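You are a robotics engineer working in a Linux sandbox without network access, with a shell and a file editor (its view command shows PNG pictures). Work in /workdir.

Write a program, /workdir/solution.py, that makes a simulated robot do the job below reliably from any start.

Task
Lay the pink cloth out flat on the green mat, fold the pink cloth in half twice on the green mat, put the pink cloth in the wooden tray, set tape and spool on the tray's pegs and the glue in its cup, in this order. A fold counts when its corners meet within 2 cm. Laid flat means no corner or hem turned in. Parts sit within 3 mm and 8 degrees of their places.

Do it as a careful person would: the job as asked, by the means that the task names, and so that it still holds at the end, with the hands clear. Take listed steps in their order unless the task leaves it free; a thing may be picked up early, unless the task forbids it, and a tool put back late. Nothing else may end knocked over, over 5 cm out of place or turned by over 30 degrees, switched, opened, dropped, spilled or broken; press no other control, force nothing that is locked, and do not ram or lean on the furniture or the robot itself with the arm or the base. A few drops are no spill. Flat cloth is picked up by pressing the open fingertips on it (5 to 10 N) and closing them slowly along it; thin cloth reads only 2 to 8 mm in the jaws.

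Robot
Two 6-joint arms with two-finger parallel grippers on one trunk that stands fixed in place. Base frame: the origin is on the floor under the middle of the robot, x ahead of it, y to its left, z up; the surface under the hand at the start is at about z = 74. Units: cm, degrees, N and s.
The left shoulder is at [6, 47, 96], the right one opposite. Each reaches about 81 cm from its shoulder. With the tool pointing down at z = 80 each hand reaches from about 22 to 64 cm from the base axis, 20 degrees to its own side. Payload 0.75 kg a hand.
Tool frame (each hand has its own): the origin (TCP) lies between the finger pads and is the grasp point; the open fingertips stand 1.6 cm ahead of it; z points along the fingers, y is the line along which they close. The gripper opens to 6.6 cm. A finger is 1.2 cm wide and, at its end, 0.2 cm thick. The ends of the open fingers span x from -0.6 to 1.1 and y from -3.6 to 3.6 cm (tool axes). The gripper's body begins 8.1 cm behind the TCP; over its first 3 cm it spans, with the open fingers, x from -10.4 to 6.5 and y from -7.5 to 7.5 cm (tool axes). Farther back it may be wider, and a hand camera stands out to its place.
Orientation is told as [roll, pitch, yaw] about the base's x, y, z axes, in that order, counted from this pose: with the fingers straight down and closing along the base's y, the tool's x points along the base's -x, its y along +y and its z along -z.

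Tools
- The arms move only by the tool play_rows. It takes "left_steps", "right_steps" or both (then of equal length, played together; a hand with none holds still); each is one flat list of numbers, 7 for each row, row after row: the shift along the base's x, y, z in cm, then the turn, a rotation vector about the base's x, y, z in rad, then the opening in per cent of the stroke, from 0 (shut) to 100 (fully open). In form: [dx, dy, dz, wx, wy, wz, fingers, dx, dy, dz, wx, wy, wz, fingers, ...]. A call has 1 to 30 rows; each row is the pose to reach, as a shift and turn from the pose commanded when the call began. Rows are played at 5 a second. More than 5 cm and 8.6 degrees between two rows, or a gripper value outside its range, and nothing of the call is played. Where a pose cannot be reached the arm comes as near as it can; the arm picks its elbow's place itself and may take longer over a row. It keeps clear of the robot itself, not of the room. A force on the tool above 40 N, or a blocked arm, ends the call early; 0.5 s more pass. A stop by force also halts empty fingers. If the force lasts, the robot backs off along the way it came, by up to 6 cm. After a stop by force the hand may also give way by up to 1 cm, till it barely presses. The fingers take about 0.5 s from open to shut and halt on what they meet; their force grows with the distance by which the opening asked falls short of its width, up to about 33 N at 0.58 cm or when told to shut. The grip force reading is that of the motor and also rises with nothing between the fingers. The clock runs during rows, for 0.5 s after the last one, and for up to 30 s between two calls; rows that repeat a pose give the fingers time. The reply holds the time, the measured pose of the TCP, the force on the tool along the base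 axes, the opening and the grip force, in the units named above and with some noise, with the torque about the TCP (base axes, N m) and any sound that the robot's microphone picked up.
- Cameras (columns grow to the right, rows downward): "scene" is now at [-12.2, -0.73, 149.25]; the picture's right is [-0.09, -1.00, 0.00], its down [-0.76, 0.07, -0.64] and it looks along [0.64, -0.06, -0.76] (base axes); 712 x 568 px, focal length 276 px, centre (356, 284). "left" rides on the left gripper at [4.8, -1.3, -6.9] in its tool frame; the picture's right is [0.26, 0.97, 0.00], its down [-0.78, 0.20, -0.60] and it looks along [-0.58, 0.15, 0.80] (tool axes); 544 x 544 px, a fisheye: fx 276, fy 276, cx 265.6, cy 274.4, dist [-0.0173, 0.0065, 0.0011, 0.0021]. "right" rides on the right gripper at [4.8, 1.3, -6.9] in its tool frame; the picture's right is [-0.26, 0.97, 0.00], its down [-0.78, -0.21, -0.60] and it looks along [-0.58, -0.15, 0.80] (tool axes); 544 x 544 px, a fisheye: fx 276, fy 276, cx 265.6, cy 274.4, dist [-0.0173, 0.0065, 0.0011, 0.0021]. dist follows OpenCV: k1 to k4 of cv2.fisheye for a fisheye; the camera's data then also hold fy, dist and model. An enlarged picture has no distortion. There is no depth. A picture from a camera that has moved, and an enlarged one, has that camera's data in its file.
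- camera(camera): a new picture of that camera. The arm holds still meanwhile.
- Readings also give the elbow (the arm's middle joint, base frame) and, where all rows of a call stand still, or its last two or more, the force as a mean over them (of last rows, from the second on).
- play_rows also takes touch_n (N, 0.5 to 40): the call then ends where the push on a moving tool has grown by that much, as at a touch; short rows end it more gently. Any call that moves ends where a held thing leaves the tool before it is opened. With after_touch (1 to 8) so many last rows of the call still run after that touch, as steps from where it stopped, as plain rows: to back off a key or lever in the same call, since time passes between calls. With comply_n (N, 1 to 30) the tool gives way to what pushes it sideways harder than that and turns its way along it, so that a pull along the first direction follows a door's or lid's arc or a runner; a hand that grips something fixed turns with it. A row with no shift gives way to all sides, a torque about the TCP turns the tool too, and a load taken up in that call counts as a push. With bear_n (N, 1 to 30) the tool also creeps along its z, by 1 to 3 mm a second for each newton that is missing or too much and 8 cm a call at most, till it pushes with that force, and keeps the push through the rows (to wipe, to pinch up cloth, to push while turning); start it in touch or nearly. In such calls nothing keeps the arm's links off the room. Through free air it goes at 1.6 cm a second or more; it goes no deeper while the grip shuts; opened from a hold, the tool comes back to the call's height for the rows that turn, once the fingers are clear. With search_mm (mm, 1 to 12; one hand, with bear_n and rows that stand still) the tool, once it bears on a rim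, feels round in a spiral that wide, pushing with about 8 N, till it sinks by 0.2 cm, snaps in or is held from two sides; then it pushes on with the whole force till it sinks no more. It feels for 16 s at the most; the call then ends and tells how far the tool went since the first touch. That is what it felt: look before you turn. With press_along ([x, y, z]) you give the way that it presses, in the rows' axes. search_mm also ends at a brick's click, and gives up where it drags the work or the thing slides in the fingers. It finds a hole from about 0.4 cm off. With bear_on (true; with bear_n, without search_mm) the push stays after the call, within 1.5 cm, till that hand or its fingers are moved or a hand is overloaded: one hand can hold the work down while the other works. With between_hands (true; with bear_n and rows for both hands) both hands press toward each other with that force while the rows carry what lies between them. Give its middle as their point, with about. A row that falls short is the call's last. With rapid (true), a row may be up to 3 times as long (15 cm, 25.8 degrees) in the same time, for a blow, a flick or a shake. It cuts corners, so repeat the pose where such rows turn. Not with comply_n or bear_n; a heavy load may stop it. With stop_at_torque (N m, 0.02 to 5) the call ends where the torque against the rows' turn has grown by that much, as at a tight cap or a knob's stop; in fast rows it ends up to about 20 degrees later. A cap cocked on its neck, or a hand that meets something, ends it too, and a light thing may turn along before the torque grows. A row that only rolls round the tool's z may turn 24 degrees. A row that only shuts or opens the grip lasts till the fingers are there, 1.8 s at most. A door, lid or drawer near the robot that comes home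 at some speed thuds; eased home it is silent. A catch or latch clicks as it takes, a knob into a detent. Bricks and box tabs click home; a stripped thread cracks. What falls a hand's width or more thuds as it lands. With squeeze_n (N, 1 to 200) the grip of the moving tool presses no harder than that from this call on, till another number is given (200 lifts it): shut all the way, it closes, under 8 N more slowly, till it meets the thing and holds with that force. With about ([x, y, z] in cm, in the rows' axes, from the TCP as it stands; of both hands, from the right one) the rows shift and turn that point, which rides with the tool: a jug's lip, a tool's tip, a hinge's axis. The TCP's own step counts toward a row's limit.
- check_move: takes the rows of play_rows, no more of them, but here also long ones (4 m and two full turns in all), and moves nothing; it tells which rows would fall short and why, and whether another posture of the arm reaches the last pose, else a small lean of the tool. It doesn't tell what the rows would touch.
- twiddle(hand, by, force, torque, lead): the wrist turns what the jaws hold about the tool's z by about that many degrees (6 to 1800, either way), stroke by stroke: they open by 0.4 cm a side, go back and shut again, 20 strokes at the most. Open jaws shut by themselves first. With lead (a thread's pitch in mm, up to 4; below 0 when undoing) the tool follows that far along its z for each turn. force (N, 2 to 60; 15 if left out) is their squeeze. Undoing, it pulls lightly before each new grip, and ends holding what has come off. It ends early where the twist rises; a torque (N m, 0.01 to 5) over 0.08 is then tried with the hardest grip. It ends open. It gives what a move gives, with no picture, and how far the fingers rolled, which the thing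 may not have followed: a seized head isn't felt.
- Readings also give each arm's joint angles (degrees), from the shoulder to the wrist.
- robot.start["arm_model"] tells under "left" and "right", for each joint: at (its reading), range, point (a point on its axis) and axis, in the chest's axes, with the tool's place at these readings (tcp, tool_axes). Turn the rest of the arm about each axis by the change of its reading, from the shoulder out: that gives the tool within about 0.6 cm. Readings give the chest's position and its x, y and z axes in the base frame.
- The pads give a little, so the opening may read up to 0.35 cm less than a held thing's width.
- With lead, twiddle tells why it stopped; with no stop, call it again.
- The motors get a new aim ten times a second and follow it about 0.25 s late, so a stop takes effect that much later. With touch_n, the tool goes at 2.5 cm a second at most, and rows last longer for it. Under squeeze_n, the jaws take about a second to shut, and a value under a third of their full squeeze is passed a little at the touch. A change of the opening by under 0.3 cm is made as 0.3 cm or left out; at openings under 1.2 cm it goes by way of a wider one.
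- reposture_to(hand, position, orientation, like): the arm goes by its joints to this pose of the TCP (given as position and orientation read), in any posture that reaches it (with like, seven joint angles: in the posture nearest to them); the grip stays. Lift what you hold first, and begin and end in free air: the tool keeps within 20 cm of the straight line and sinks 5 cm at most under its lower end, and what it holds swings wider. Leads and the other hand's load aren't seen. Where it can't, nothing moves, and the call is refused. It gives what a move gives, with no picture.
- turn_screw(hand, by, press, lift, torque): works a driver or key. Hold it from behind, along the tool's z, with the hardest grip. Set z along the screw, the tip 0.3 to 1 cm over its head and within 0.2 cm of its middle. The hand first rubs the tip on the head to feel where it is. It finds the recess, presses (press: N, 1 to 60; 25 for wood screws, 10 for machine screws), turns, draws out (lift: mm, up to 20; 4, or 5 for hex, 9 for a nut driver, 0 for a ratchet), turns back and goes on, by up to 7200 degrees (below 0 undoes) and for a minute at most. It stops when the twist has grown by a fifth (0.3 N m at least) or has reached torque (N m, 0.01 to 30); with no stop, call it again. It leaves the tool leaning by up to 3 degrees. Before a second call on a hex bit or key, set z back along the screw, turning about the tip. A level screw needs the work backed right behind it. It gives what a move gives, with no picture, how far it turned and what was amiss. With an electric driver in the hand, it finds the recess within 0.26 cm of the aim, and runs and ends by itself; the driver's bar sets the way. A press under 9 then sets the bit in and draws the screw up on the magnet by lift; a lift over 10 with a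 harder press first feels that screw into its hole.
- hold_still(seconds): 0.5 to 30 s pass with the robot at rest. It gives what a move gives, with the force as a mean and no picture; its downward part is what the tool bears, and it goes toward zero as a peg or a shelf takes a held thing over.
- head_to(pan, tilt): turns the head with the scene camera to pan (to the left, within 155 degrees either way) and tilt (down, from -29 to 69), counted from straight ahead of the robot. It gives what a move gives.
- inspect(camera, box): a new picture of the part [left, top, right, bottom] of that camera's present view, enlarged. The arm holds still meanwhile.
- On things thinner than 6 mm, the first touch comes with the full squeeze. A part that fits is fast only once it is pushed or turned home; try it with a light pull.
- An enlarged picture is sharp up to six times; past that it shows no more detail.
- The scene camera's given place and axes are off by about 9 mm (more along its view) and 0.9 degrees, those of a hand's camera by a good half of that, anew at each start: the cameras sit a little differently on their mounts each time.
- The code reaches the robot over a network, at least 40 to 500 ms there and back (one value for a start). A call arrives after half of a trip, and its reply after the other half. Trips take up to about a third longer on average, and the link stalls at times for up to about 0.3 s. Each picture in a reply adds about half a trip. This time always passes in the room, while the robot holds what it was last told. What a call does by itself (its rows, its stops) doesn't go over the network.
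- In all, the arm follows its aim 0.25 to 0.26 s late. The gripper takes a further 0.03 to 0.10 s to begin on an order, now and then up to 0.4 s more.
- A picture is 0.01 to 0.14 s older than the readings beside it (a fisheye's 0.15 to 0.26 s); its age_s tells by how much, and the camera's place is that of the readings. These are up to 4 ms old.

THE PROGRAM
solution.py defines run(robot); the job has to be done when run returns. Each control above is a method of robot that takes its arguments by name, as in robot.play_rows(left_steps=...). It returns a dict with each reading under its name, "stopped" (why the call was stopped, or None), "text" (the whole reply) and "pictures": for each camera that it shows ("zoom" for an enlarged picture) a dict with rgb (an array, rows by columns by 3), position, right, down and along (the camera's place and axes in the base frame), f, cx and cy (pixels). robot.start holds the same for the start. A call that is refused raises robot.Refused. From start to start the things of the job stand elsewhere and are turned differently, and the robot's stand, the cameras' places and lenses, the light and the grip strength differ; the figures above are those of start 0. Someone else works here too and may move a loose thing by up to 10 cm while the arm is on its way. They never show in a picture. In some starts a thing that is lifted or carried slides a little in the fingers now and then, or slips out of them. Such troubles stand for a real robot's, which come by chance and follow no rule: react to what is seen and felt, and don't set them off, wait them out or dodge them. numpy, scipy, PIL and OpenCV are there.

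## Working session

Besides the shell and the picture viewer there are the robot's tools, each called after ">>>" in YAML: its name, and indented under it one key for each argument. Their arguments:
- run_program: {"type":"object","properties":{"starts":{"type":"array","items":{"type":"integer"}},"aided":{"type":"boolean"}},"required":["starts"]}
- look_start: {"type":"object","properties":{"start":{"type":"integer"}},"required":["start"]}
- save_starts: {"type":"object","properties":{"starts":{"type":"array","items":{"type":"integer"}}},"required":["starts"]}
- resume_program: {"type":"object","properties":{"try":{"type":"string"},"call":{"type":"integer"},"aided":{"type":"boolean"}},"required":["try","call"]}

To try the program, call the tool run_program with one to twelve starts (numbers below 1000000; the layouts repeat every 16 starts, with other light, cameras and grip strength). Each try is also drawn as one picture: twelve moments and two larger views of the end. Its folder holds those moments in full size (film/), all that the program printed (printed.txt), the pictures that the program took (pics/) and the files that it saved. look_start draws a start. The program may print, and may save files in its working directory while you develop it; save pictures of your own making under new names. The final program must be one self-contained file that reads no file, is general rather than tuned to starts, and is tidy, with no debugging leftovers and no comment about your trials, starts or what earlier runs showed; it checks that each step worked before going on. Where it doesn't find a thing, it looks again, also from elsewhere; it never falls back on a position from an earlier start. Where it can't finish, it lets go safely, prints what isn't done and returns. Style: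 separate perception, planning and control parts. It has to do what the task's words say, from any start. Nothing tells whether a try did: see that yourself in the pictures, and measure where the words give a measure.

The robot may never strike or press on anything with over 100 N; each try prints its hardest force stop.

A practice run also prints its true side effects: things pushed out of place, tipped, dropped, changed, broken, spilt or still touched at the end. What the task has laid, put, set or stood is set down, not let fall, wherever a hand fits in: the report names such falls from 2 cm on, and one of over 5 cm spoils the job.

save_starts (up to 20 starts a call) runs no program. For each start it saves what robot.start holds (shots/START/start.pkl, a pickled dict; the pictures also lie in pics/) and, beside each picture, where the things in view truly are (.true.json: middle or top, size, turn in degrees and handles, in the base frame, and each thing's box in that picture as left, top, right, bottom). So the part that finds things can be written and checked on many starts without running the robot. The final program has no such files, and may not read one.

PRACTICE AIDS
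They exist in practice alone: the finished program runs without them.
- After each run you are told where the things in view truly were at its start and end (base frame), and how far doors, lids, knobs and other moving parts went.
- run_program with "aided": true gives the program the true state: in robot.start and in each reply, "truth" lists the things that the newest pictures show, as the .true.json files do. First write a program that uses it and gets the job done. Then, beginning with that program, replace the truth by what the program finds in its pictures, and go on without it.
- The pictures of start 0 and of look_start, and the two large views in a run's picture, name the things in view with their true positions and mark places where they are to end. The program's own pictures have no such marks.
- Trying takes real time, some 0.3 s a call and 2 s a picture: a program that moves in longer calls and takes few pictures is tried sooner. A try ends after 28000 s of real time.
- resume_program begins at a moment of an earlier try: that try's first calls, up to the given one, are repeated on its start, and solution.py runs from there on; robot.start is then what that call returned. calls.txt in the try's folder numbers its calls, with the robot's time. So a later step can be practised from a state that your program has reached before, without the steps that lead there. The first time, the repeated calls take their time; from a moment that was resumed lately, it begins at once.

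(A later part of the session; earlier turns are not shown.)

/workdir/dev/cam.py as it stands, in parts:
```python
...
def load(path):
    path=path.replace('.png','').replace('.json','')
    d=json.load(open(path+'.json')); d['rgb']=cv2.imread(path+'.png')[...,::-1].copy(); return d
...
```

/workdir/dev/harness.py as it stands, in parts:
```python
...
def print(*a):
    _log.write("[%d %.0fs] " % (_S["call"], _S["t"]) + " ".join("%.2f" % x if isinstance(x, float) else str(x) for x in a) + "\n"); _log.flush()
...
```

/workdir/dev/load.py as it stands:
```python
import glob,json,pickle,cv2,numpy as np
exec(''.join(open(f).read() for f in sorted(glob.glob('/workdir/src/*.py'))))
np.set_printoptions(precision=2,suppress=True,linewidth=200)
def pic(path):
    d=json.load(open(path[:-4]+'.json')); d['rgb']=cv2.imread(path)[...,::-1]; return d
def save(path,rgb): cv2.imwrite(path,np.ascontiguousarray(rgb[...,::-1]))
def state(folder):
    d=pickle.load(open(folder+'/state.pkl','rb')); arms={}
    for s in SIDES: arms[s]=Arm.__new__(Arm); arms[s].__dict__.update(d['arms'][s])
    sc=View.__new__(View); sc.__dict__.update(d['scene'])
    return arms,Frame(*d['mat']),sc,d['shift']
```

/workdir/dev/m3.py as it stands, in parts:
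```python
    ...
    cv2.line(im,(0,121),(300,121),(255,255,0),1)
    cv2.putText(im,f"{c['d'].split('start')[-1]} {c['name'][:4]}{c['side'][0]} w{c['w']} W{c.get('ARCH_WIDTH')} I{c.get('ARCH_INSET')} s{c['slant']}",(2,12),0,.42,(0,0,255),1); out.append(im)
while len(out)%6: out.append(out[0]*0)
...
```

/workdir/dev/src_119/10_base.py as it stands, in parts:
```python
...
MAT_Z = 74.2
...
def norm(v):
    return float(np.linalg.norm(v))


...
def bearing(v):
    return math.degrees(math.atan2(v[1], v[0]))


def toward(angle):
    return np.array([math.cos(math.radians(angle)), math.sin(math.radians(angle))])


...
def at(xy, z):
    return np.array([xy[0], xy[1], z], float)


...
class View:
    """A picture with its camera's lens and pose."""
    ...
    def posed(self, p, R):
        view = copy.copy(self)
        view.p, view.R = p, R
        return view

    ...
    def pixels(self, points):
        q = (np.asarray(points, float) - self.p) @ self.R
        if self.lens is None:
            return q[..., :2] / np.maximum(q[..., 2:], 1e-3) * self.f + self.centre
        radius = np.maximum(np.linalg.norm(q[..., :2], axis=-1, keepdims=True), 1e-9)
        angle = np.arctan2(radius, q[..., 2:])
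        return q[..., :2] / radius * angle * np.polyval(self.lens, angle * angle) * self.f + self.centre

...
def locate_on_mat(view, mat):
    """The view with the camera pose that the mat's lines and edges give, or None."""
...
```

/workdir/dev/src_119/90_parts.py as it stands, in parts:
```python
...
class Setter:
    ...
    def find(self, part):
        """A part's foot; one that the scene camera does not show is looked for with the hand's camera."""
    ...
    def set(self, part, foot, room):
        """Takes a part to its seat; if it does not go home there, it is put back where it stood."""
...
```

```bash
cd /workdir; cat > dev/bites.py <<'EOF'
import sys,re,glob,numpy as np
from numpy import array
np.set_printoptions(precision=2,suppress=True)
rows=[]
for d in sorted(glob.glob(f'/workdir/runs/{sys.argv[1]}_start*'),key=lambda s:int(s.split('start')[-1])):
    cur=None; stage=''
    for l in open(d+'/log.txt'):
        if 'STAGE' in l: stage=l.split()[3]
        if '  mouth' in l: cur=dict(t=l.split(']')[0]+']',slid=None,corner={},stop=False,vary={})
        elif cur is None: continue
        elif '  slid' in l:
            if cur['slid'] is None: cur['slid']=eval(l[l.find('[('):]); cur['stop']='stopped' in l
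        elif '  vary' in l: cur['vary']=eval(l[l.find('{'):])
        elif 'atcorner' in l:
            for s,low,dev in eval(l[l.find('[('):l.rfind(')]')+2]): cur['corner'][s]=low
        elif 'take [' in l or 'spreading' in l or 'folding' in l:
            w=eval(l[l.rfind('['):]) if 'take' in l else [-1,-1]
            for sd in cur['slid'] or []:
                rows.append(dict(start=d.split('start')[-1],t=cur['t'],stage=stage,side=sd[0],two=len(cur['slid'])==2,dev=sd[1],slant=sd[2],F=sd[3],stop=cur['stop'],w=w[sd[0]=='r'],z=cur['corner'].get(sd[0],np.zeros(3))[2],**cur['vary']))
            cur=None
if __name__=='__main__':
  for r in rows:
    if eval(sys.argv[2]): print(r['start'],r['t'],r['stage'][:9],r['side'],r['dev'],r['slant'],r['F'],'zc %.2f'%r['z'],'STOP'*r['stop'],r['w'],'MISS'*(r['w']<.11))
EOF
python3 dev/bites.py 141 "r['two'] and r['side']=='r'"; grep -h calibrated runs/141_start*/log.txt | cut -c1-200
```

```text
0 [91 244s] lay_from_ r [-0.33 -0.24  0.19] 0 [10.7  1.5  0.3] zc 0.58  0.11 
0 [116 315s] lay_from_ r [0.02 0.06 0.4 ] 36 [ 5.6  1.9 -6. ] zc 0.67  0.15 
0 [140 379s] lay_from_ r [ 0.74 -1.3   0.33] 22 [-2.6 -0.6  0. ] zc 0.48 STOP 0.15 
0 [165 449s] lay_from_ r [ 0.15 -0.04  0.21] 32 [ 6.8  0.1 -6.2] zc 0.62  0.15 
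0 [189 513s] lay_from_ r [-0.04  0.05  0.46] 33 [ 6.6  1.1 -5.6] zc 0.54  0.15 
0 [214 577s] fold_once r [ 0.12 -0.06  0.45] 36 [ 6.2  1.2 -7.1] zc 0.55  0.15 
0 [252 658s] turn_stri r [ 0.41 -0.06  0.38] 38 [-2.4 -2.5  3.9] zc 0.74  0.0 MISS
0 [270 700s] turn_stri r [-0.18 -0.21  0.31] 38 [-3.2 -2.7  3.1] zc 0.56  0.23 
1 [192 501s] lay_from_ r [-0.04 -0.11  0.3 ] 18 [ 5.9  2.  -4.4] zc 0.67  0.14 
1 [217 565s] lay_from_ r [ 0.1  -0.16  0.39] 38 [ 5.3  2.5 -5.5] zc 0.58  0.15 
1 [242 621s] fold_once r [ 0.13 -0.03  0.42] 33 [ 5.2  2.8 -4.6] zc 0.53  0.22 
1 [280 696s] turn_stri r [ 0.3  -0.03  0.28] 38 [-3.5 -3.4  3.5] zc 0.55  0.18 
2 [75 181s] lay_from_ r [ 0.82 -1.52  0.26] 0 [17.1 -1.2 -0.4] zc 0.47  0.22 
2 [102 272s] lay_from_ r [ 0.55 -1.17  0.26] 15 [-0.4  0.8  0.9] zc 0.66 STOP 0.14 
2 [128 336s] fold_once r [-0.09 -0.15  0.28] 27 [ 6.2 -0.1 -5.9] zc 0.43  0.15 
2 [166 413s] turn_stri r [ 0.03 -0.1   0.23] 38 [-4.2 -4.2  3.4] zc 0.56  0.2 
3 [256 710s] lay_from_ r [ 0.03 -0.18  0.  ] 1 [10.6  1.9 -4.2] zc 0.89  0.14 
5 [187 501s] lay_from_ r [0.01 0.01 0.17] 13 [ 7.2  2.6 -5. ] zc 0.64  0.0 MISS
5 [205 542s] lay_from_ r [ 0.04 -0.04  0.18] 12 [ 6.8  3.5 -4.2] zc 0.65  0.16 
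5 [230 607s] lay_from_ r [0.21 0.04 0.41] 38 [-3.8 -2.7  2.9] zc 0.55  0.16 
5 [255 672s] lay_from_ r [ 0.1  -0.03  0.37] 38 [ 4.5  2.  -5.1] zc 0.53  0.0 MISS
5 [273 712s] lay_from_ r [ 0.   -0.13  0.26] 38 [ 5.2  1.9 -5. ] zc 0.62  0.13 
6 [90 230s] lay_from_ r [ 0.27 -0.15  0.28] 38 [ 5.5  2.4 -5.9] zc 0.61  0.13 
6 [114 293s] lay_from_ r [ 0.38 -0.83  0.37] 27 [-3.4 -1.2  1. ] zc 0.49 STOP 0.16 
6 [133 336s] lay_from_ r [ 0.12 -0.09  0.49] 25 [ 6.   1.4 -4.9] zc 0.48  0.2 
6 [158 400s] lay_from_ r [-0.01  0.01  0.44] 20 [ 6.1  1.5 -5.3] zc 0.66  0.15 
6 [183 461s] fold_once r [0.1  0.02 0.39] 23 [ 6.   0.3 -5.3] zc 0.49  0.13 
6 [221 540s] turn_stri r [ 0.04 -0.15  0.3 ] 38 [-3.5 -4.5  3.7] zc 0.68  1.02 
7 [76 194s] lay_from_ r [ 0.24 -0.07  0.41] 38 [-4.2 -3.5  3.6] zc 0.63  0.18 
7 [101 259s] fold_once r [ 0.03 -0.07  0.34] 26 [ 5.5  0.5 -5. ] zc 0.31  0.16 
7 [139 334s] turn_stri r [0.23 0.   0.41] 38 [-2.2 -2.2  1. ] zc 0.63  0.18 
7 [269 616s] lay_from_ r [ 0.39 -0.5   0.22] 15 [ 8.4 -0.5 -3.9] zc 0.96  0.18 
7 [294 682s] lay_from_ r [ 0.05 -0.19  0.41] 25 [ 5.1  0.5 -5.6] zc 0.65  0.18 
9 [128 325s] lay_from_ r [-0.07 -0.01  0.31] 38 [-6.  -4.6  3.7] zc 0.74  0.15 
9 [152 388s] lay_from_ r [ 0.07 -0.05  0.31] 36 [ 5.5  2.  -4.8] zc 0.57  0.19 
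9 [177 448s] fold_once r [ 0.14 -0.06  0.32] 38 [ 5.3  1.9 -5.7] zc 0.63  0.15 
9 [215 524s] turn_stri r [ 0.05 -0.05  0.3 ] 38 [-3.7 -3.3  3.3] zc 0.66  0.22 
12 [90 218s] lay_from_ r [ 0.2  -0.05  0.39] 18 [ 7.2  1.6 -3.2] zc 0.65  0.0 MISS
12 [108 258s] lay_from_ r [ 0.14 -0.05  0.36] 31 [ 6.9  2.2 -2.7] zc 0.56  0.0 MISS
12 [126 300s] lay_from_ r [ 0.09 -0.33  0.38] 38 [ 6.   2.1 -4.4] zc 0.64  0.19 
12 [151 368s] lay_from_ r [ 0.08 -0.03  0.32] 11 [ 8.4  1.3 -6. ] zc 0.51  0.15 
12 [224 556s] lay_from_ r [ 0.04 -0.09  0.42] 38 [-4.7 -4.8  3.3] zc 0.61  0.0 MISS
12 [242 595s] lay_from_ r [ 0.17 -0.29  0.39] 38 [-5.5 -4.4  3.6] zc 0.30  0.0 MISS
12 [260 634s] lay_from_ r [ 0.32 -0.15  0.21] 38 [-4.7 -5.4  4.8] zc 0.54  0.0 MISS
14 [86 214s] lay_from_ r [-0.01 -0.29  0.2 ] 37 [ 6.7  2.6 -6.2] zc 0.78  0.18 
14 [104 257s] lay_from_ r [ 0.03 -0.18  0.36] 38 [ 6.   1.9 -4.4] zc 0.92  0.18 
14 [129 326s] lay_from_ r [-0.01 -0.1   0.34] 33 [ 5.9  1.9 -6.4] zc 0.61  0.0 MISS
14 [147 366s] lay_from_ r [ 0.13 -0.04  0.41] 33 [ 5.4  1.5 -6.1] zc 0.41  0.0 MISS
14 [165 410s] lay_from_ r [ 0.2  -0.02  0.26] 23 [10.1  1.7 -3.1] zc 0.47  0.14 
14 [188 469s] lay_from_ r [ 0.09 -0.2   0.3 ] 38 [ 5.8  2.2 -6.2] zc 0.74  0.16 
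14 [213 532s] lay_from_ r [0.07 0.11 0.37] 31 [ 5.7  1.5 -5.4] zc 0.53  0.13 
14 [238 598s] fold_once r [-0.08 -0.02  0.35] 28 [ 5.4  1.3 -5.6] zc 0.50  0.0 MISS
14 [258 640s] lay_from_ r [ 0.02 -0.09  0.44] 36 [ 5.1  1.2 -6.5] zc 0.50  0.16 
14 [283 705s] lay_from_ r [ 0.17 -0.02  0.36] 28 [ 5.6  1.  -5.7] zc 0.46  0.16 
14 [308 771s] fold_once r [ 0.03 -0.07  0.41] 29 [ 5.9  1.3 -5.7] zc 0.58  0.14 
14 [346 846s] turn_stri r [ 0.   -0.07  0.25] 38 [-4.3 -3.9  3.4] zc 0.79  0.18 
14 [376 907s] turn_stri r [0.26 0.15 0.23] 38 [-3.8 -3.3  3.1] zc 0.00  -1 MISS
14 [387 936s] turn_stri r [ 0.18 -0.13  0.26] 38 [-3.  -3.5  3.6] zc 0.57  0.34 
14 [417 1002s] turn_stri r [ 0.02 -0.06  0.31] 38 [ 5.5  3.7 -5.5] zc 0.46  0.0 MISS
15 [251 706s] lay_from_ r [ 0.05 -0.06  0.24] 38 [ 5.8  1.9 -4.7] zc 0.76  0.18 
[20 30s] calibrated Frame(origin=array([47.57, -9.36]), yaw=0.0) [-1.43  0.64] [5, 5] {'left': 0.0, 'right': 0.0}
[20 25s] calibrated Frame(origin=array([43.8 , -4.25]), yaw=0.992039879022343) [-0.2   0.75] [5, 5] {'left': 0.0, 'right': 0.0}
[20 27s] calibrated Frame(origin=array([ 49.06, -10.07]), yaw=-0.4307844447626721) [ 0.06 -0.07] [5, 5] {'left': 0.0, 'right': 0.0}
[20 29s] calibrated Frame(origin=array([ 48.65, -10.22]), yaw=-0.2524116806716279) [-0.35 -0.22] [5, 5] {'left': 0.0, 'right': 0.0}
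[20 31s] calibrated Frame(origin=array([43.7 , -4.19]), yaw=0.8069282513789773) [-0.3   0.81] [5, 5] {'left': 0.0, 'right': 0.0}
[20 28s] calibrated Frame(origin=array([48.9 , -9.25]), yaw=0.3472448120002838) [-0.1   0.75] [5, 5] {'left': 0.0, 'right': 0.0}
[20 30s] calibrated Frame(origin=array([48.11, -9.2 ]), yaw=0.9391965458631404) [-0.89  0.8 ] [5, 5] {'left': 0.0, 'right': 0.0}
[20 24s] calibrated Frame(origin=array([43.14, -4.96]), yaw=0.0) [-0.86  0.04] [5, 5] {'left': 0.0, 'right': 0.0}
[20 29s] calibrated Frame(origin=array([43.39, -4.42]), yaw=0.3237038458601802) [-0.61  0.58] [5, 5] {'left': 0.0, 'right': 0.0}
[20 29s] calibrated Frame(origin=array([49.58, -8.49]), yaw=1.0728284769778895) [0.58 1.51] [5, 5] {'left': 0.0, 'right': 0.0}
[20 28s] calibrated Frame(origin=array([48.66, -8.11]), yaw=0.5729366653241073) [-0.34  1.89] [5, 5] {'left': 0.0, 'right': 0.0}
[20 27s] calibrated Frame(origin=array([43.35, -4.99]), yaw=0.2178517952434902) [-0.65  0.01] [5, 5] {'left': 0.0, 'right': 0.0}
```

```bash
cd /workdir; python3 dev/bites.py 141 "r['two'] and r['side']=='l'" | cut -c1-110; cat dev/moved.py; python3 dev/moved.py 141 | tail -40 | cut -c1-200
```

```text
0 [91 244s] lay_from_ l [-0.06  0.14  0.21] -38 [-7.   5.2  3. ] zc 0.53  0.23 
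0 [116 315s] lay_from_ l [0.28 0.06 0.25] -38 [ 6.8 -3.7 -5.4] zc 0.72  0.15 
0 [140 379s] lay_from_ l [1.61 2.14 0.26] -38 [ 1.4 -3.2 -0.3] zc 0.78 STOP 0.19 
0 [165 449s] lay_from_ l [0.13 0.24 0.27] -38 [ 6.1 -3.7 -5.9] zc 0.85  0.15 
0 [189 513s] lay_from_ l [0.12 0.08 0.26] -38 [ 5.8 -3.1 -3.6] zc 0.70  0.15 
0 [214 577s] fold_once l [-0.23  0.01  0.34] -38 [ 3.2 -1.8 -4.3] zc 0.77  0.15 
0 [252 658s] turn_stri l [1.47 1.32 0.27] -38 [4.7 5.3 8.5] zc 0.68  0.19 
0 [270 700s] turn_stri l [-0.03  0.19  0.33] -38 [-3.7  4.9  4.3] zc 0.79  0.23 
1 [192 501s] lay_from_ l [0.44 0.49 0.32] -38 [-6.1  8.9  9.9] zc 0.67  0.15 
1 [217 565s] lay_from_ l [0.48 0.29 0.37] -38 [ 5.1 -2.2 -4.4] zc 0.65  0.17 
1 [242 621s] fold_once l [1.21 1.18 0.38] -38 [0.7 7.8 9.3] zc 0.51  0.14 
1 [280 696s] turn_stri l [ 0.29 -0.18  0.49] -38 [-3.9  4.1  1.9] zc 0.81  0.34 
2 [75 181s] lay_from_ l [0.44 0.37 0.31] -38 [-4.9  7.9  6.7] zc 0.56  0.17 
2 [102 272s] lay_from_ l [1.33 1.94 0.29] -38 [ 1.5 -2.  -1.1] zc 0.57 STOP 0.15 
2 [128 336s] fold_once l [-0.02  0.09  0.33] -38 [-3.7  5.1  3. ] zc 0.62  0.17 
2 [166 413s] turn_stri l [ 0.11 -0.02  0.43] -38 [-2.8  3.9  3. ] zc 0.75  0.21 
3 [256 710s] lay_from_ l [0.49 0.47 0.32] -38 [-3.1  3.8  3.2] zc 0.57  0.16 
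5 [187 501s] lay_from_ l [-0.19  0.08  0.32] -38 [-4.5  3.5  3.3] zc 0.57  0.19 
5 [205 542s] lay_from_ l [0.11 0.04 0.28] -38 [-4.4  4.5  2.7] zc 0.61  0.19 
5 [230 607s] lay_from_ l [0.1  0.19 0.24] -35 [ 5.7 -1.8 -6.1] zc 0.70  0.19 
5 [255 672s] lay_from_ l [0.08 0.14 0.24] -37 [ 6.6 -3.  -5.6] zc 0.68  0.19 
5 [273 712s] lay_from_ l [0.08 0.04 0.33] -38 [ 5.5 -3.8 -7. ] zc 0.56  0.19 
6 [90 230s] lay_from_ l [0.2  0.31 0.34] -29 [ 6.7 -1.1 -3.3] zc 0.59  0.13 
6 [114 293s] lay_from_ l [1.63 2.07 0.34] -38 [-0.7 -1.   1.4] zc 0.65 STOP 0.0 MISS
6 [133 336s] lay_from_ l [0.27 0.4  0.26] -38 [-5.4  8.3  8.5] zc 0.50  0.16 
6 [158 400s] lay_from_ l [0.04 0.12 0.4 ] -38 [-2.4  4.2  3.8] zc 0.73  0.16 
6 [183 461s] fold_once l [0.13 0.11 0.31] -38 [-2.3  2.7  4.2] zc 0.42  0.16 
6 [221 540s] turn_stri l [0.19 0.22 0.29] -36 [ 5.6 -3.7 -3. ] zc 0.86  0.18 
7 [76 194s] lay_from_ l [-0.   -0.01  0.32] -29 [ 5.4 -1.5 -5.9] zc 0.36  0.18 
7 [101 259s] fold_once l [-0.03  0.06  0.31] -38 [-3.3  4.4  3.5] zc 0.45  0.18 
7 [139 334s] turn_stri l [ 0.4  -0.22  0.64] -38 [-3.   3.5  2.6] zc 0.73  0.21 
7 [269 616s] lay_from_ l [0.7  0.6  0.23] -38 [-4.3  6.2  6. ] zc 0.50  0.16 
7 [294 682s] lay_from_ l [0.05 0.08 0.44] -38 [-4.6  3.1  4.3] zc 0.62  0.13 
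9 [128 325s] lay_from_ l [0.35 0.51 0.25] -5 [10.2 -0.4 -3.9] zc 0.68  0.15 
9 [152 388s] lay_from_ l [0.05 0.06 0.34] -38 [ 4.5 -2.2 -5.1] zc 0.67  0.15 
9 [177 448s] fold_once l [0.26 0.25 0.34] -38 [ 6.  -1.2 -5.9] zc 0.62  0.15 
9 [215 524s] turn_stri l [0.26 0.17 0.33] -38 [0.5 0.8 2.3] zc 0.75  0.19 
12 [90 218s] lay_from_ l [0.38 0.41 0.2 ] -28 [ 9.1 -2.3 -5.3] zc 0.38  0.15 
12 [108 258s] lay_from_ l [0.07 0.16 0.22] -30 [ 7.1 -2.5 -4.8] zc 0.62  0.15 
12 [126 300s] lay_from_ l [0.18 0.34 0.2 ] -32 [ 5.8 -2.2 -4.5] zc 0.60  0.15 
12 [151 368s] lay_from_ l [-0.05  0.28  0.26] -38 [-2.9  3.6  2.8] zc 0.62  0.19 
12 [224 556s] lay_from_ l [ 0.33 -0.09  0.74] 0 [-4.3  1.2  2. ] zc 0.99  0.0 MISS
12 [242 595s] lay_from_ l [ 0.25 -0.01  0.35] -1 [13.  -2.  -4.3] zc 0.77  0.15 
12 [260 634s] lay_from_ l [-0.13  0.14  0.16] -1 [13.5 -2.9 -4.7] zc 0.61  0.15 
14 [86 214s] lay_from_ l [0.11 0.17 0.22] -30 [ 7.5 -1.4 -5.9] zc 0.56  0.0 MISS
14 [104 257s] lay_from_ l [0.18 0.2  0.21] -32 [ 6.  -2.  -4.8] zc 0.52  0.22 
14 [129 326s] lay_from_ l [0.18 0.13 0.2 ] -38 [ 5.2 -3.7 -5.2] zc 0.83  0.16 
14 [147 366s] lay_from_ l [ 0.39 -0.09  0.54] -38 [-3.3  2.6  2.9] zc 0.67  0.0 MISS
14 [165 410s] lay_from_ l [0.36 0.02 0.7 ] -29 [ 0.6 -0.7 -1.4] zc 0.53  0.16 
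14 [188 469s] lay_from_ l [0.43 0.08 0.3 ] -31 [ 7.3 -3.  -2.4] zc 0.90  0.16 
14 [213 532s] lay_from_ l [0.15 0.15 0.27] -38 [ 4.4 -3.  -4.5] zc 0.63  0.16 
14 [238 598s] fold_once l [ 0.5  -0.25  0.65] -38 [-3.   3.2  3.1] zc 0.59  0.16 
14 [258 640s] lay_from_ l [-0.02  0.01  0.38] -38 [-3.5  3.   2.8] zc 0.68  0.14 
14 [283 705s] lay_from_ l [ 0.03 -0.13  0.25] -38 [ 1.  -1.3  2.4] zc 0.82  0.14 
14 [308 771s] fold_once l [ 0.3  -0.09  0.51] -38 [-2.   2.3  2.1] zc 0.70  0.16 
14 [346 846s] turn_stri l [-0.15  0.21  0.21] -38 [ 4.7 -3.  -4.5] zc 0.70  0.2 
14 [376 907s] turn_stri l [0.39 0.64 0.2 ] -38 [-4.2  8.8  7.7] zc 0.00  -1 MISS
14 [387 936s] turn_stri l [ 0.05 -0.11  0.32] -38 [-2.1  3.5  4.2] zc 0.80  0.18 
14 [417 1002s] turn_stri l [0.2  0.14 0.23] -38 [-3.7  4.5  4.1] zc 0.78  0.22 
15 [251 706s] lay_from_ l [0.01 0.12 0.21] -32 [ 7.7 -2.9 -5.2] zc 0.75  0.18 
import re,glob,sys,ast
import numpy as np
np.set_printoptions(precision=1,suppress=True,linewidth=200)
for d in sorted(glob.glob('runs/%s_start*'%sys.argv[1])):
    last=None; L=open(d+'/log.txt').read().split('\n')
    for i,l in enumerate(L):
        x=l.split('] ',1)[-1].strip()
        if x.startswith('calibrated'): sh=np.array([float(v) for v in re.findall(r'\) \[([^\]]*)\]',x)[0].split()]) if re.findall(r'\) \[([^\]]*)\]',x) else 0
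        if x.startswith('look') and '[[' in x: last=np.array(ast.literal_eval(x[x.index('[['):x.index(']]')+2]))[:,:2]+sh
        if x.startswith('take') and last is not None: before=last; tk=x
        if x.startswith('HELD shut'):
            v=[np.array([float(u) for u in g.replace(',',' ').split()]) for g in re.findall(r'\[([^\]]*)\]',x)]
            strip=abs(v[2][1]-v[3][1])<22
            near=[v[2]+v[0],(v[2] if strip else v[3])+v[1]]; far=v[4:6]
            mv=lambda p: p[:2]-before[np.linalg.norm(before-p[:2],axis=1).argmin()]
            print(d[-7:],'strip' if strip else 'open ','near L',mv(near[0]),'R',mv(near[1]),'far L',mv(far[0]),'R',mv(far[1]),'z',near[0][2].round(1),near[1][2].round(1),'tails',v[0][:2],v[1][:2], re.findall(r"'B[^']*'",tk))
_start0 open  near L [-0.3 -1.2] R [-1.6  3.1] far L [-0.4 -0.8] R [-2.  -1.4] z 2.3 0.8 tails [-1.8  1.9] [-3.3  0. ] ["'B-45/-2'", "'B+45/-1'"]
_start0 strip near L [-0.8 -2.1] R [-1.6 -2.3] far L [-0.1 -0. ] R [-1.1 -0.5] z 1.2 2.7 tails [-2.3  1.1] [-3.1  0.9] ["'B-45/-2'", "'B+36/-5'"]
_start1 open  near L [-0.1 -1.7] R [-0.1  1.8] far L [ 0.  -1.2] R [-3.  -1.8] z 1.6 2.3 tails [-1.8  1.6] [-1.5 -1.1] ["'B-45/2'", "'B+36/3'"]
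_start1 strip near L [-0.2 -0.8] R [0.3 0.4] far L [-1.7 -0. ] R [-1.5  0.9] z 0.7 2.4 tails [-1.6  2.9] [-1.   2.1] ["'B-45/-1'", "'B+45/-1'"]
start14 open  near L [-0.1 -1.3] R [-2.   2.7] far L [-0.  -0.6] R [-2.1 -1.6] z 2.6 1.5 tails [-1.8  1.9] [-3.4 -0.6] ["'B-45/0'", "'B+45/2'"]
start14 strip near L [-4.6 -1.3] R [-4.6 -2.3] far L [-5.3  2.7] R [-5.1  2.2] z 0.3 1.5 tails [-6.4  1.6] [-6.4  0.6] ["'B-45/-5'", "'B+36/-4'"]
start14 strip near L [-4.2 -0.3] R [-4.2 -0.9] far L [-4.  -0.1] R [-4.6 -0.1] z 0.2 1.1 tails [-5.2  2.8] [-5.1  2.2] ["'B-45/0'", "'B+36/-2'"]
_start2 open  near L [-1.1 -1.8] R [-1.4  1.4] far L [-0.7  0.5] R [-0.5 -0.3] z 1.8 1.9 tails [-2.5  1.5] [-2.8 -1.7] ["'B-45/2'", "'B+45/3'"]
_start2 strip near L [-1.5 -0.8] R [-1.9 -0.8] far L [-1.4  0.2] R [-1.9 -1. ] z 1.5 2.5 tails [-2.8  2.5] [-3.2  2.5] ["'B-45/-3'", "'B+36/-3'"]
_start6 open  near L [ 0.  -1.5] R [-1.4  3.7] far L [-0.2 -0.6] R [-2.3 -1.2] z 2.4 0.4 tails [-2.   1.9] [-3.1  0.6] ["'B-36/6'", "'B+45/6'"]
_start6 strip near L [-0.6  0.1] R [-2.1 -0.8] far L [-0.5 -0.2] R [-1.7  0.8] z 1.4 1.7 tails [-1.6  2.9] [-3.1  2. ] ["'B-45/-9'", "'B+36/-7'"]
_start7 open  near L [ 0.  -1.4] R [-1.4  1.8] far L [0. 0.] R [-1.9 -0.7] z 2.5 0.6 tails [-1.7  1.7] [-3.2 -1.3] ["'B-36/3'", "'B+45/4'"]
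_start7 strip near L [0.3 0. ] R [-1.  -0.7] far L [-1.4 -0.6] R [-1.6 -0.2] z 2.7 2.6 tails [-1.2  2.4] [-2.5  1.7] ["'B-45/-3'", "'B+36/-3'"]
_start9 open  near L [ 0.2 -1.3] R [-0.5  1.1] far L [ 0.  -0.2] R [-0.8 -0.7] z 2.4 2.0 tails [-1.2  2. ] [-2.1 -1.5] ["'B-45/-1'", "'B+45/0'"]
_start9 strip near L [-0.9 -1. ] R [-0.4 -0.7] far L [-0.9 -0.7] R [-2.7  0.8] z 2.3 3.0 tails [-2.2  2.3] [-1.7  2.6] ["'B-45/-2'", "'B+36/-2'"]
```

```bash
cd /workdir; python3 dev/moved.py 119 | cut -c1-200; grep -n "def slip_under" -A22 dev/src_119/70_spread.py; ls runs | awk -F_ '{print $1}' | uniq -c | tail -32 | tr '\n' ' '
```

```text
48:    def slip_under(self, grips):
49-        """Hands that have just raised arches lean over, slide a finger under them, go on to the corners, and shut."""
50-        rig, depth, strokes = self.rig, BITE + 0.3, {}
51-        for grip in grips:
52-            edge = grip.nook.point((rig.tips(grip.side)[:2] - grip.nook.xy) @ grip.nook.along, 0.3)
53-            strokes[grip.side] = Stroke(grip.blade, edge, grip.nook.inward, rig.level_at(edge))
54-
55-        def corners(height, width):
56-            return {grip.side: grip.blade.place(grip.nook.point(grip.tail, depth), strokes[grip.side].floor - MAT_Z + height, width)
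57-                    for grip in grips}
58-
59-        rig.follow({side: [rig.place(side).moved(4.0 * UP), stroke.place(-3.0, 5.0, 0.0)._replace(roll=stroke.blade.roll / 5)]
60-                    for side, stroke in strokes.items()}, speed=1.5)
61-        self.slide_in(strokes, BLADE_WIDTH)
62-        rig.follow({side: [strokes[side].place(depth - 0.3, 0.6, BLADE_WIDTH), place]
63-                    for side, place in corners(0.7, BLADE_WIDTH).items()}, speed=0.8, settle=1)
64-        rig.follow({side: [place, corners(0.8, 1.0)[side]] for side, place in corners(0.8, 2.0).items()}, opening=2.0, speed=0.8)
65-        rig.shut(*strokes)
66-
67-    def slide_in(self, strokes, width):
68-        """The lower fingers come down before the edge and cross it along the floor; if one catches, a little higher."""
69-        def paths(*steps):
70-            return {side: [stroke.place(depth, height, width) for depth, height in steps] for side, stroke in strokes.items()}
      1 110       1 111       1 112       1 113       6 114       1 115       1 116       6 117      12 118      12 119       1 120       1 121       1 122       1 123       1 124       1 125       1 126       1 127       1 128       1 129       1 130       1 131       1 132       1 133       1 134       1 135       1 136       1 137       1 138       1 139       1 140      12 141 
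```

```bash
cd /workdir; python3 - <<'EOF'
import cv2,numpy as np,glob
fs=[sorted(glob.glob(f'runs/141_start{s}/d*_shut.jpg'))[0] for s in (0,6,7,14,9,2)]
ims=[]
for f in fs:
    im=cv2.imread(f); h,w=im.shape[:2]; print(im.shape); ims.append(cv2.resize(im[int(h*.52):],(940,int(940*h*.48/w))))
H=max(i.shape[0] for i in ims); ims=[np.vstack([i,np.zeros((H-i.shape[0],940,3),np.uint8)]) for i in ims]
cv2.imwrite('/tmp/m.png',np.vstack([np.hstack(ims[k:k+2]) for k in (0,2,4)]))
EOF
```

```text
(568, 712, 3)
(568, 712, 3)
(568, 712, 3)
(568, 712, 3)
(568, 712, 3)
(568, 712, 3)
```

View /tmp/m.png

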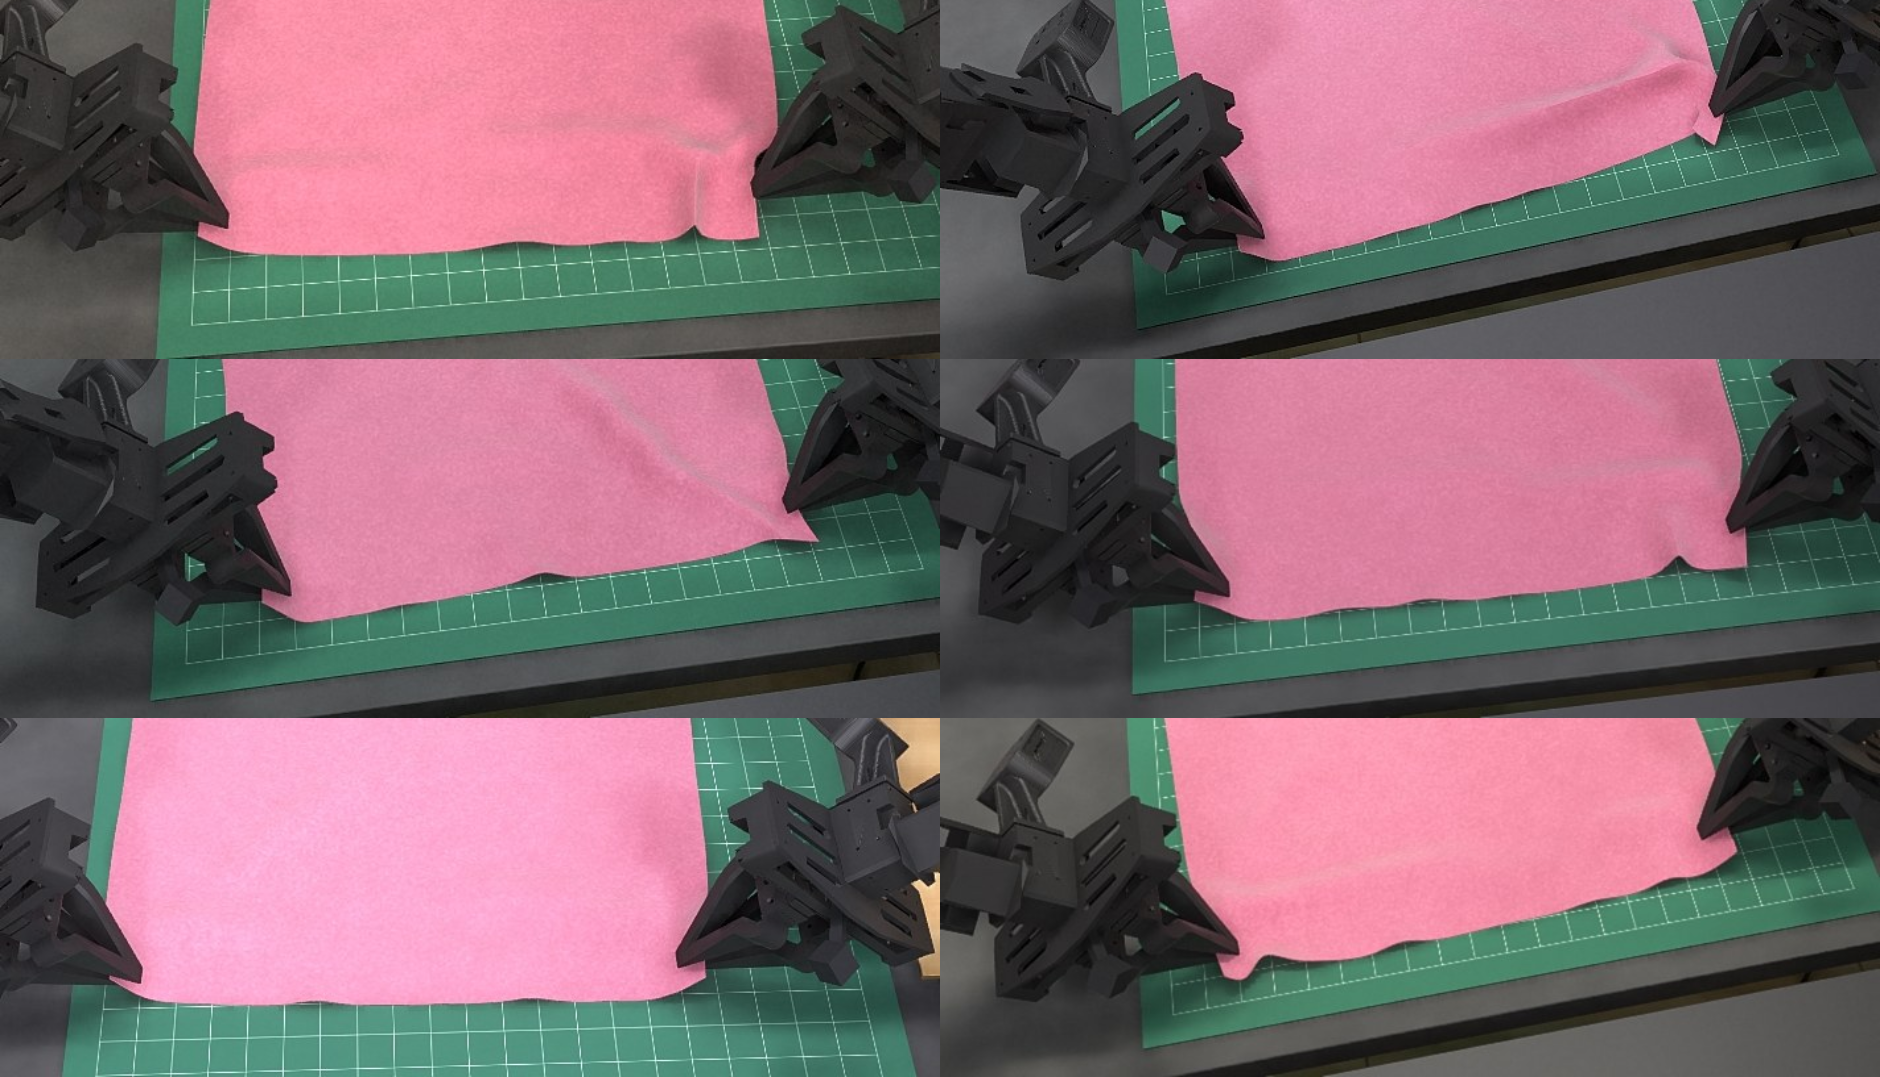

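```bash
cd /workdir; cat > dev/m4.py <<'EOF'
exec(open('/workdir/dev/load.py').read())
import sys
data=pickle.load(open(f'/tmp/mouths{sys.argv[1]}.pkl','rb')); E={'left':[], 'right':[]}
for c in data:
    arms,mat,sc,shift=state(c['d']); v=View(pic(c['file'])).posed(*c['view'])
    l=locate_on_mat(v,mat)
    if l is None: continue
    tip=l.p+l.R@v.R.T@(c['low']-v.p); e=tip-c['low']
    if norm(e)<2: E[c['side']].append(np.r_[e,int(c['d'].split('start')[-1]),c['low']])
for s in E:
    a=np.array(E[s]); print(s,len(a),a[:,:3].mean(0),a[:,:3].std(0))
    for k in sorted(set(a[:,3])): print('  ',k,[x[:3] for x in a if x[3]==k][:6])
EOF
ls /tmp/mouths*; python3 dev/m4.py 119 | sed 's/array//g'
```

```text
/tmp/mouths119.pkl
left 36 [ 0.03  0.14 -0.03] [0.78 0.08 0.05]
   4.0 [([-0.46,  0.17, -0.06]), ([-0.19,  0.11, -0.09]), ([-0.22,  0.16, -0.06])]
   5.0 [([-0.2 ,  0.22,  0.08]), ([-1.83,  0.01,  0.05])]
   6.0 [([ 1.84,  0.1 , -0.  ]), ([-0.44,  0.14, -0.07]), ([-0.27,  0.08, -0.06])]
   7.0 [([-0.13,  0.02, -0.03]), ([-0.16,  0.08, -0.05]), ([-0.16,  0.18, -0.05]), ([-0.06,  0.08, -0.  ])]
   8.0 [([-0.34,  0.26,  0.02]), ([-0.24,  0.19, -0.03])]
   9.0 [([ 1.88,  0.27, -0.02]), ([ 1.82,  0.28, -0.01])]
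   10.0 [([-0.36, -0.06, -0.14]), ([-0.24,  0.15, -0.07]), ([-0.23,  0.15, -0.06]), ([-0.3 ,  0.13, -0.1 ]), ([-0.31,  0.14, -0.06]), ([-0.15,  0.14, -0.09])]
   12.0 [([-0.28,  0.25, -0.04]), ([-0.31,  0.3 ,  0.02]), ([-0.18,  0.21,  0.15]), ([-0.18,  0.17,  0.05])]
   13.0 [([-0.13,  0.19, -0.03]), ([-0.11,  0.22, -0.04]), ([-0.03,  0.12, -0.01])]
   14.0 [([ 1.87,  0.12, -0.03]), ([-0.01, -0.01,  0.  ]), ([-0.05, -0.01, -0.01]), ([-0.1 ,  0.12,  0.04]), ([-0.24,  0.17, -0.04]), ([-0.12,  0.12, -0.04])]
   15.0 [([ 1.72,  0.17, -0.04])]
right 61 [ 0.1  -0.07  0.01] [0.62 0.37 0.06]
   4.0 [([-0.08,  0.01,  0.06]), ([-0.25, -0.04,  0.07])]
   5.0 [([-0.02, -0.18, -0.02]), ([ 1.91, -0.12,  0.03]), ([ 1.82, -0.06,  0.04]), ([-0.14, -0.08,  0.01]), ([-0.16, -0.12, -0.01]), ([-0.08, -0.15,  0.02])]
   6.0 [([-0.06, -0.15,  0.1 ]), ([-0.31, -0.03, -0.04]), ([-0.53, -0.03, -0.01])]
   7.0 [([-0.08, -0.18,  0.02]), ([ 0.09, -0.18,  0.08]), ([-0.04, -0.09,  0.03]), ([-0.28, -0.14, -0.  ]), ([-0.15, -0.19,  0.03]), ([-0.31, -0.03,  0.03])]
   8.0 [([-0.05, -0.11, -0.05]), ([-0.09, -0.22, -0.04]), ([-0.38, -0.1 , -0.08])]
   9.0 [([-0.01, -0.06,  0.04]), ([ 1.77, -0.17, -0.08]), ([-0.25, -0.24, -0.1 ]), ([ 1.81, -0.16, -0.06]), ([ 1.75, -0.21, -0.13])]
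   10.0 [([ 0.17, -0.22,  0.01]), ([-0.02, -0.45, -0.13]), ([-0.13, -0.16,  0.05]), ([-0.14, -0.15,  0.06]), ([-0.05, -0.15,  0.07]), ([-0.16, -0.17,  0.08])]
   11.0 [([-0.01, -0.22, -0.07]), ([-0.12, -0.12,  0.02]), ([-0.23, -0.17, -0.04]), ([-0.2 , -0.18, -0.05]), ([-0.15, -0.14, -0.03])]
   12.0 [([ 0.24, -0.1 ,  0.09]), ([ 0.03, -0.25,  0.04])]
   13.0 [([-0.24,  0.03, -0.01]), ([-0.23,  0.03,  0.  ]), ([-0.23,  0.01, -0.06]), ([ 1.62,  0.02, -0.06]), ([-0.26,  0.12, -0.01])]
   14.0 [([ 0.11, -0.27, -0.03]), ([-0.1 , -0.15, -0.  ]), ([-0.04,  1.92, -0.01]), ([-0.19, -0.2 , -0.03]), ([-0.02,  1.83, -0.04]), ([-0.31, -0.07,  0.03])]
   15.0 [([ 0.07, -0.28, -0.14]), ([ 0.05, -0.1 ,  0.1 ]), ([-0.03, -0.06,  0.13]), ([-0.19, -0.19,  0.06]), ([-0.11, -0.27,  0.05]), ([ 1.87, -0.14,  0.07])]
```

```bash
cd /workdir; cat > dev/m5.py <<'EOF'
exec(open('/workdir/dev/load.py').read())
import sys
data=pickle.load(open(f'/tmp/mouths{sys.argv[1]}.pkl','rb')); data=[c for c in data if eval(sys.argv[2])]; print(len(data)); a,b=map(int,sys.argv[3:5]); out=[]
for c in data[a:b]:
    v=View(pic(c['file'])).posed(*c['view'])
    im=v.rgb.copy(); im=(255*(im/255.)**.7).astype(np.uint8); along=toward(bearing(c['inward'])-90)
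    for k in np.arange(-4,4.1,1): cv2.circle(im,v.pixels(at(c['edge']+k*along,MAT_Z)).round().astype(int).tolist(),2,(255,255,0) if k else (0,0,255),-1)
    way=toward(bearing(c['inward'])+c['slant'])
    for k in np.arange(-2,2.1,.5): cv2.circle(im,v.pixels(at(c['edge']+k*way,MAT_Z)).round().astype(int).tolist(),1,(0,255,255),-1)
    u=v.pixels(at(c['edge'],MAT_Z)).round().astype(int); im=cv2.getRectSubPix(im,(270,270),(float(u[0]),float(u[1])))
    cv2.putText(im,f"{c['d'].split('start')[-1]} {c['name'][:4]}{c['side'][0]} w{c['w']} W{c.get('ARCH_WIDTH')} I{c.get('ARCH_INSET')} s{c['slant']}",(2,12),0,.42,(0,0,255),1); out.append(im)
while len(out)%7: out.append(out[0]*0)
save('/tmp/m.png',np.vstack([np.hstack(out[k:k+7]) for k in range(0,len(out),7)]))
EOF
python3 dev/m5.py 119 "c['stage'] in ('lay_from_end','fold_once')" 0 42; grep -h "vary" runs/119_start*/log.txt | cut -d']' -f2- | sort | uniq -c
```

```text
88
     13       vary {'ARCH_BERTH': 5.5, 'ARCH_INSET': 1.5, 'ARCH_WIDTH': 2.4, 'SKIM': -0.15}
     11       vary {'ARCH_BERTH': 5.5, 'ARCH_INSET': 1.5, 'ARCH_WIDTH': 2.4, 'SKIM': 0.1}
     10       vary {'ARCH_BERTH': 5.5, 'ARCH_INSET': 1.5, 'ARCH_WIDTH': 3.4, 'SKIM': -0.15}
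      9       vary {'ARCH_BERTH': 5.5, 'ARCH_INSET': 1.5, 'ARCH_WIDTH': 3.4, 'SKIM': 0.1}
      4       vary {'ARCH_BERTH': 5.5, 'ARCH_INSET': 2.4, 'ARCH_WIDTH': 2.4, 'SKIM': -0.15}
      9       vary {'ARCH_BERTH': 5.5, 'ARCH_INSET': 2.4, 'ARCH_WIDTH': 2.4, 'SKIM': 0.1}
     11       vary {'ARCH_BERTH': 5.5, 'ARCH_INSET': 2.4, 'ARCH_WIDTH': 3.4, 'SKIM': -0.15}
     11       vary {'ARCH_BERTH': 5.5, 'ARCH_INSET': 2.4, 'ARCH_WIDTH': 3.4, 'SKIM': 0.1}
      1       vary {'ARCH_BERTH': 8.0, 'ARCH_INSET': 1.5, 'ARCH_WIDTH': 2.4, 'SKIM': -0.15}
     14       vary {'ARCH_BERTH': 8.0, 'ARCH_INSET': 1.5, 'ARCH_WIDTH': 2.4, 'SKIM': 0.1}
      9       vary {'ARCH_BERTH': 8.0, 'ARCH_INSET': 1.5, 'ARCH_WIDTH': 3.4, 'SKIM': -0.15}
     12       vary {'ARCH_BERTH': 8.0, 'ARCH_INSET': 1.5, 'ARCH_WIDTH': 3.4, 'SKIM': 0.1}
     13       vary {'ARCH_BERTH': 8.0, 'ARCH_INSET': 2.4, 'ARCH_WIDTH': 2.4, 'SKIM': -0.15}
     11       vary {'ARCH_BERTH': 8.0, 'ARCH_INSET': 2.4, 'ARCH_WIDTH': 2.4, 'SKIM': 0.1}
     10       vary {'ARCH_BERTH': 8.0, 'ARCH_INSET': 2.4, 'ARCH_WIDTH': 3.4, 'SKIM': -0.15}
      9       vary {'ARCH_BERTH': 8.0, 'ARCH_INSET': 2.4, 'ARCH_WIDTH': 3.4, 'SKIM': 0.1}
```

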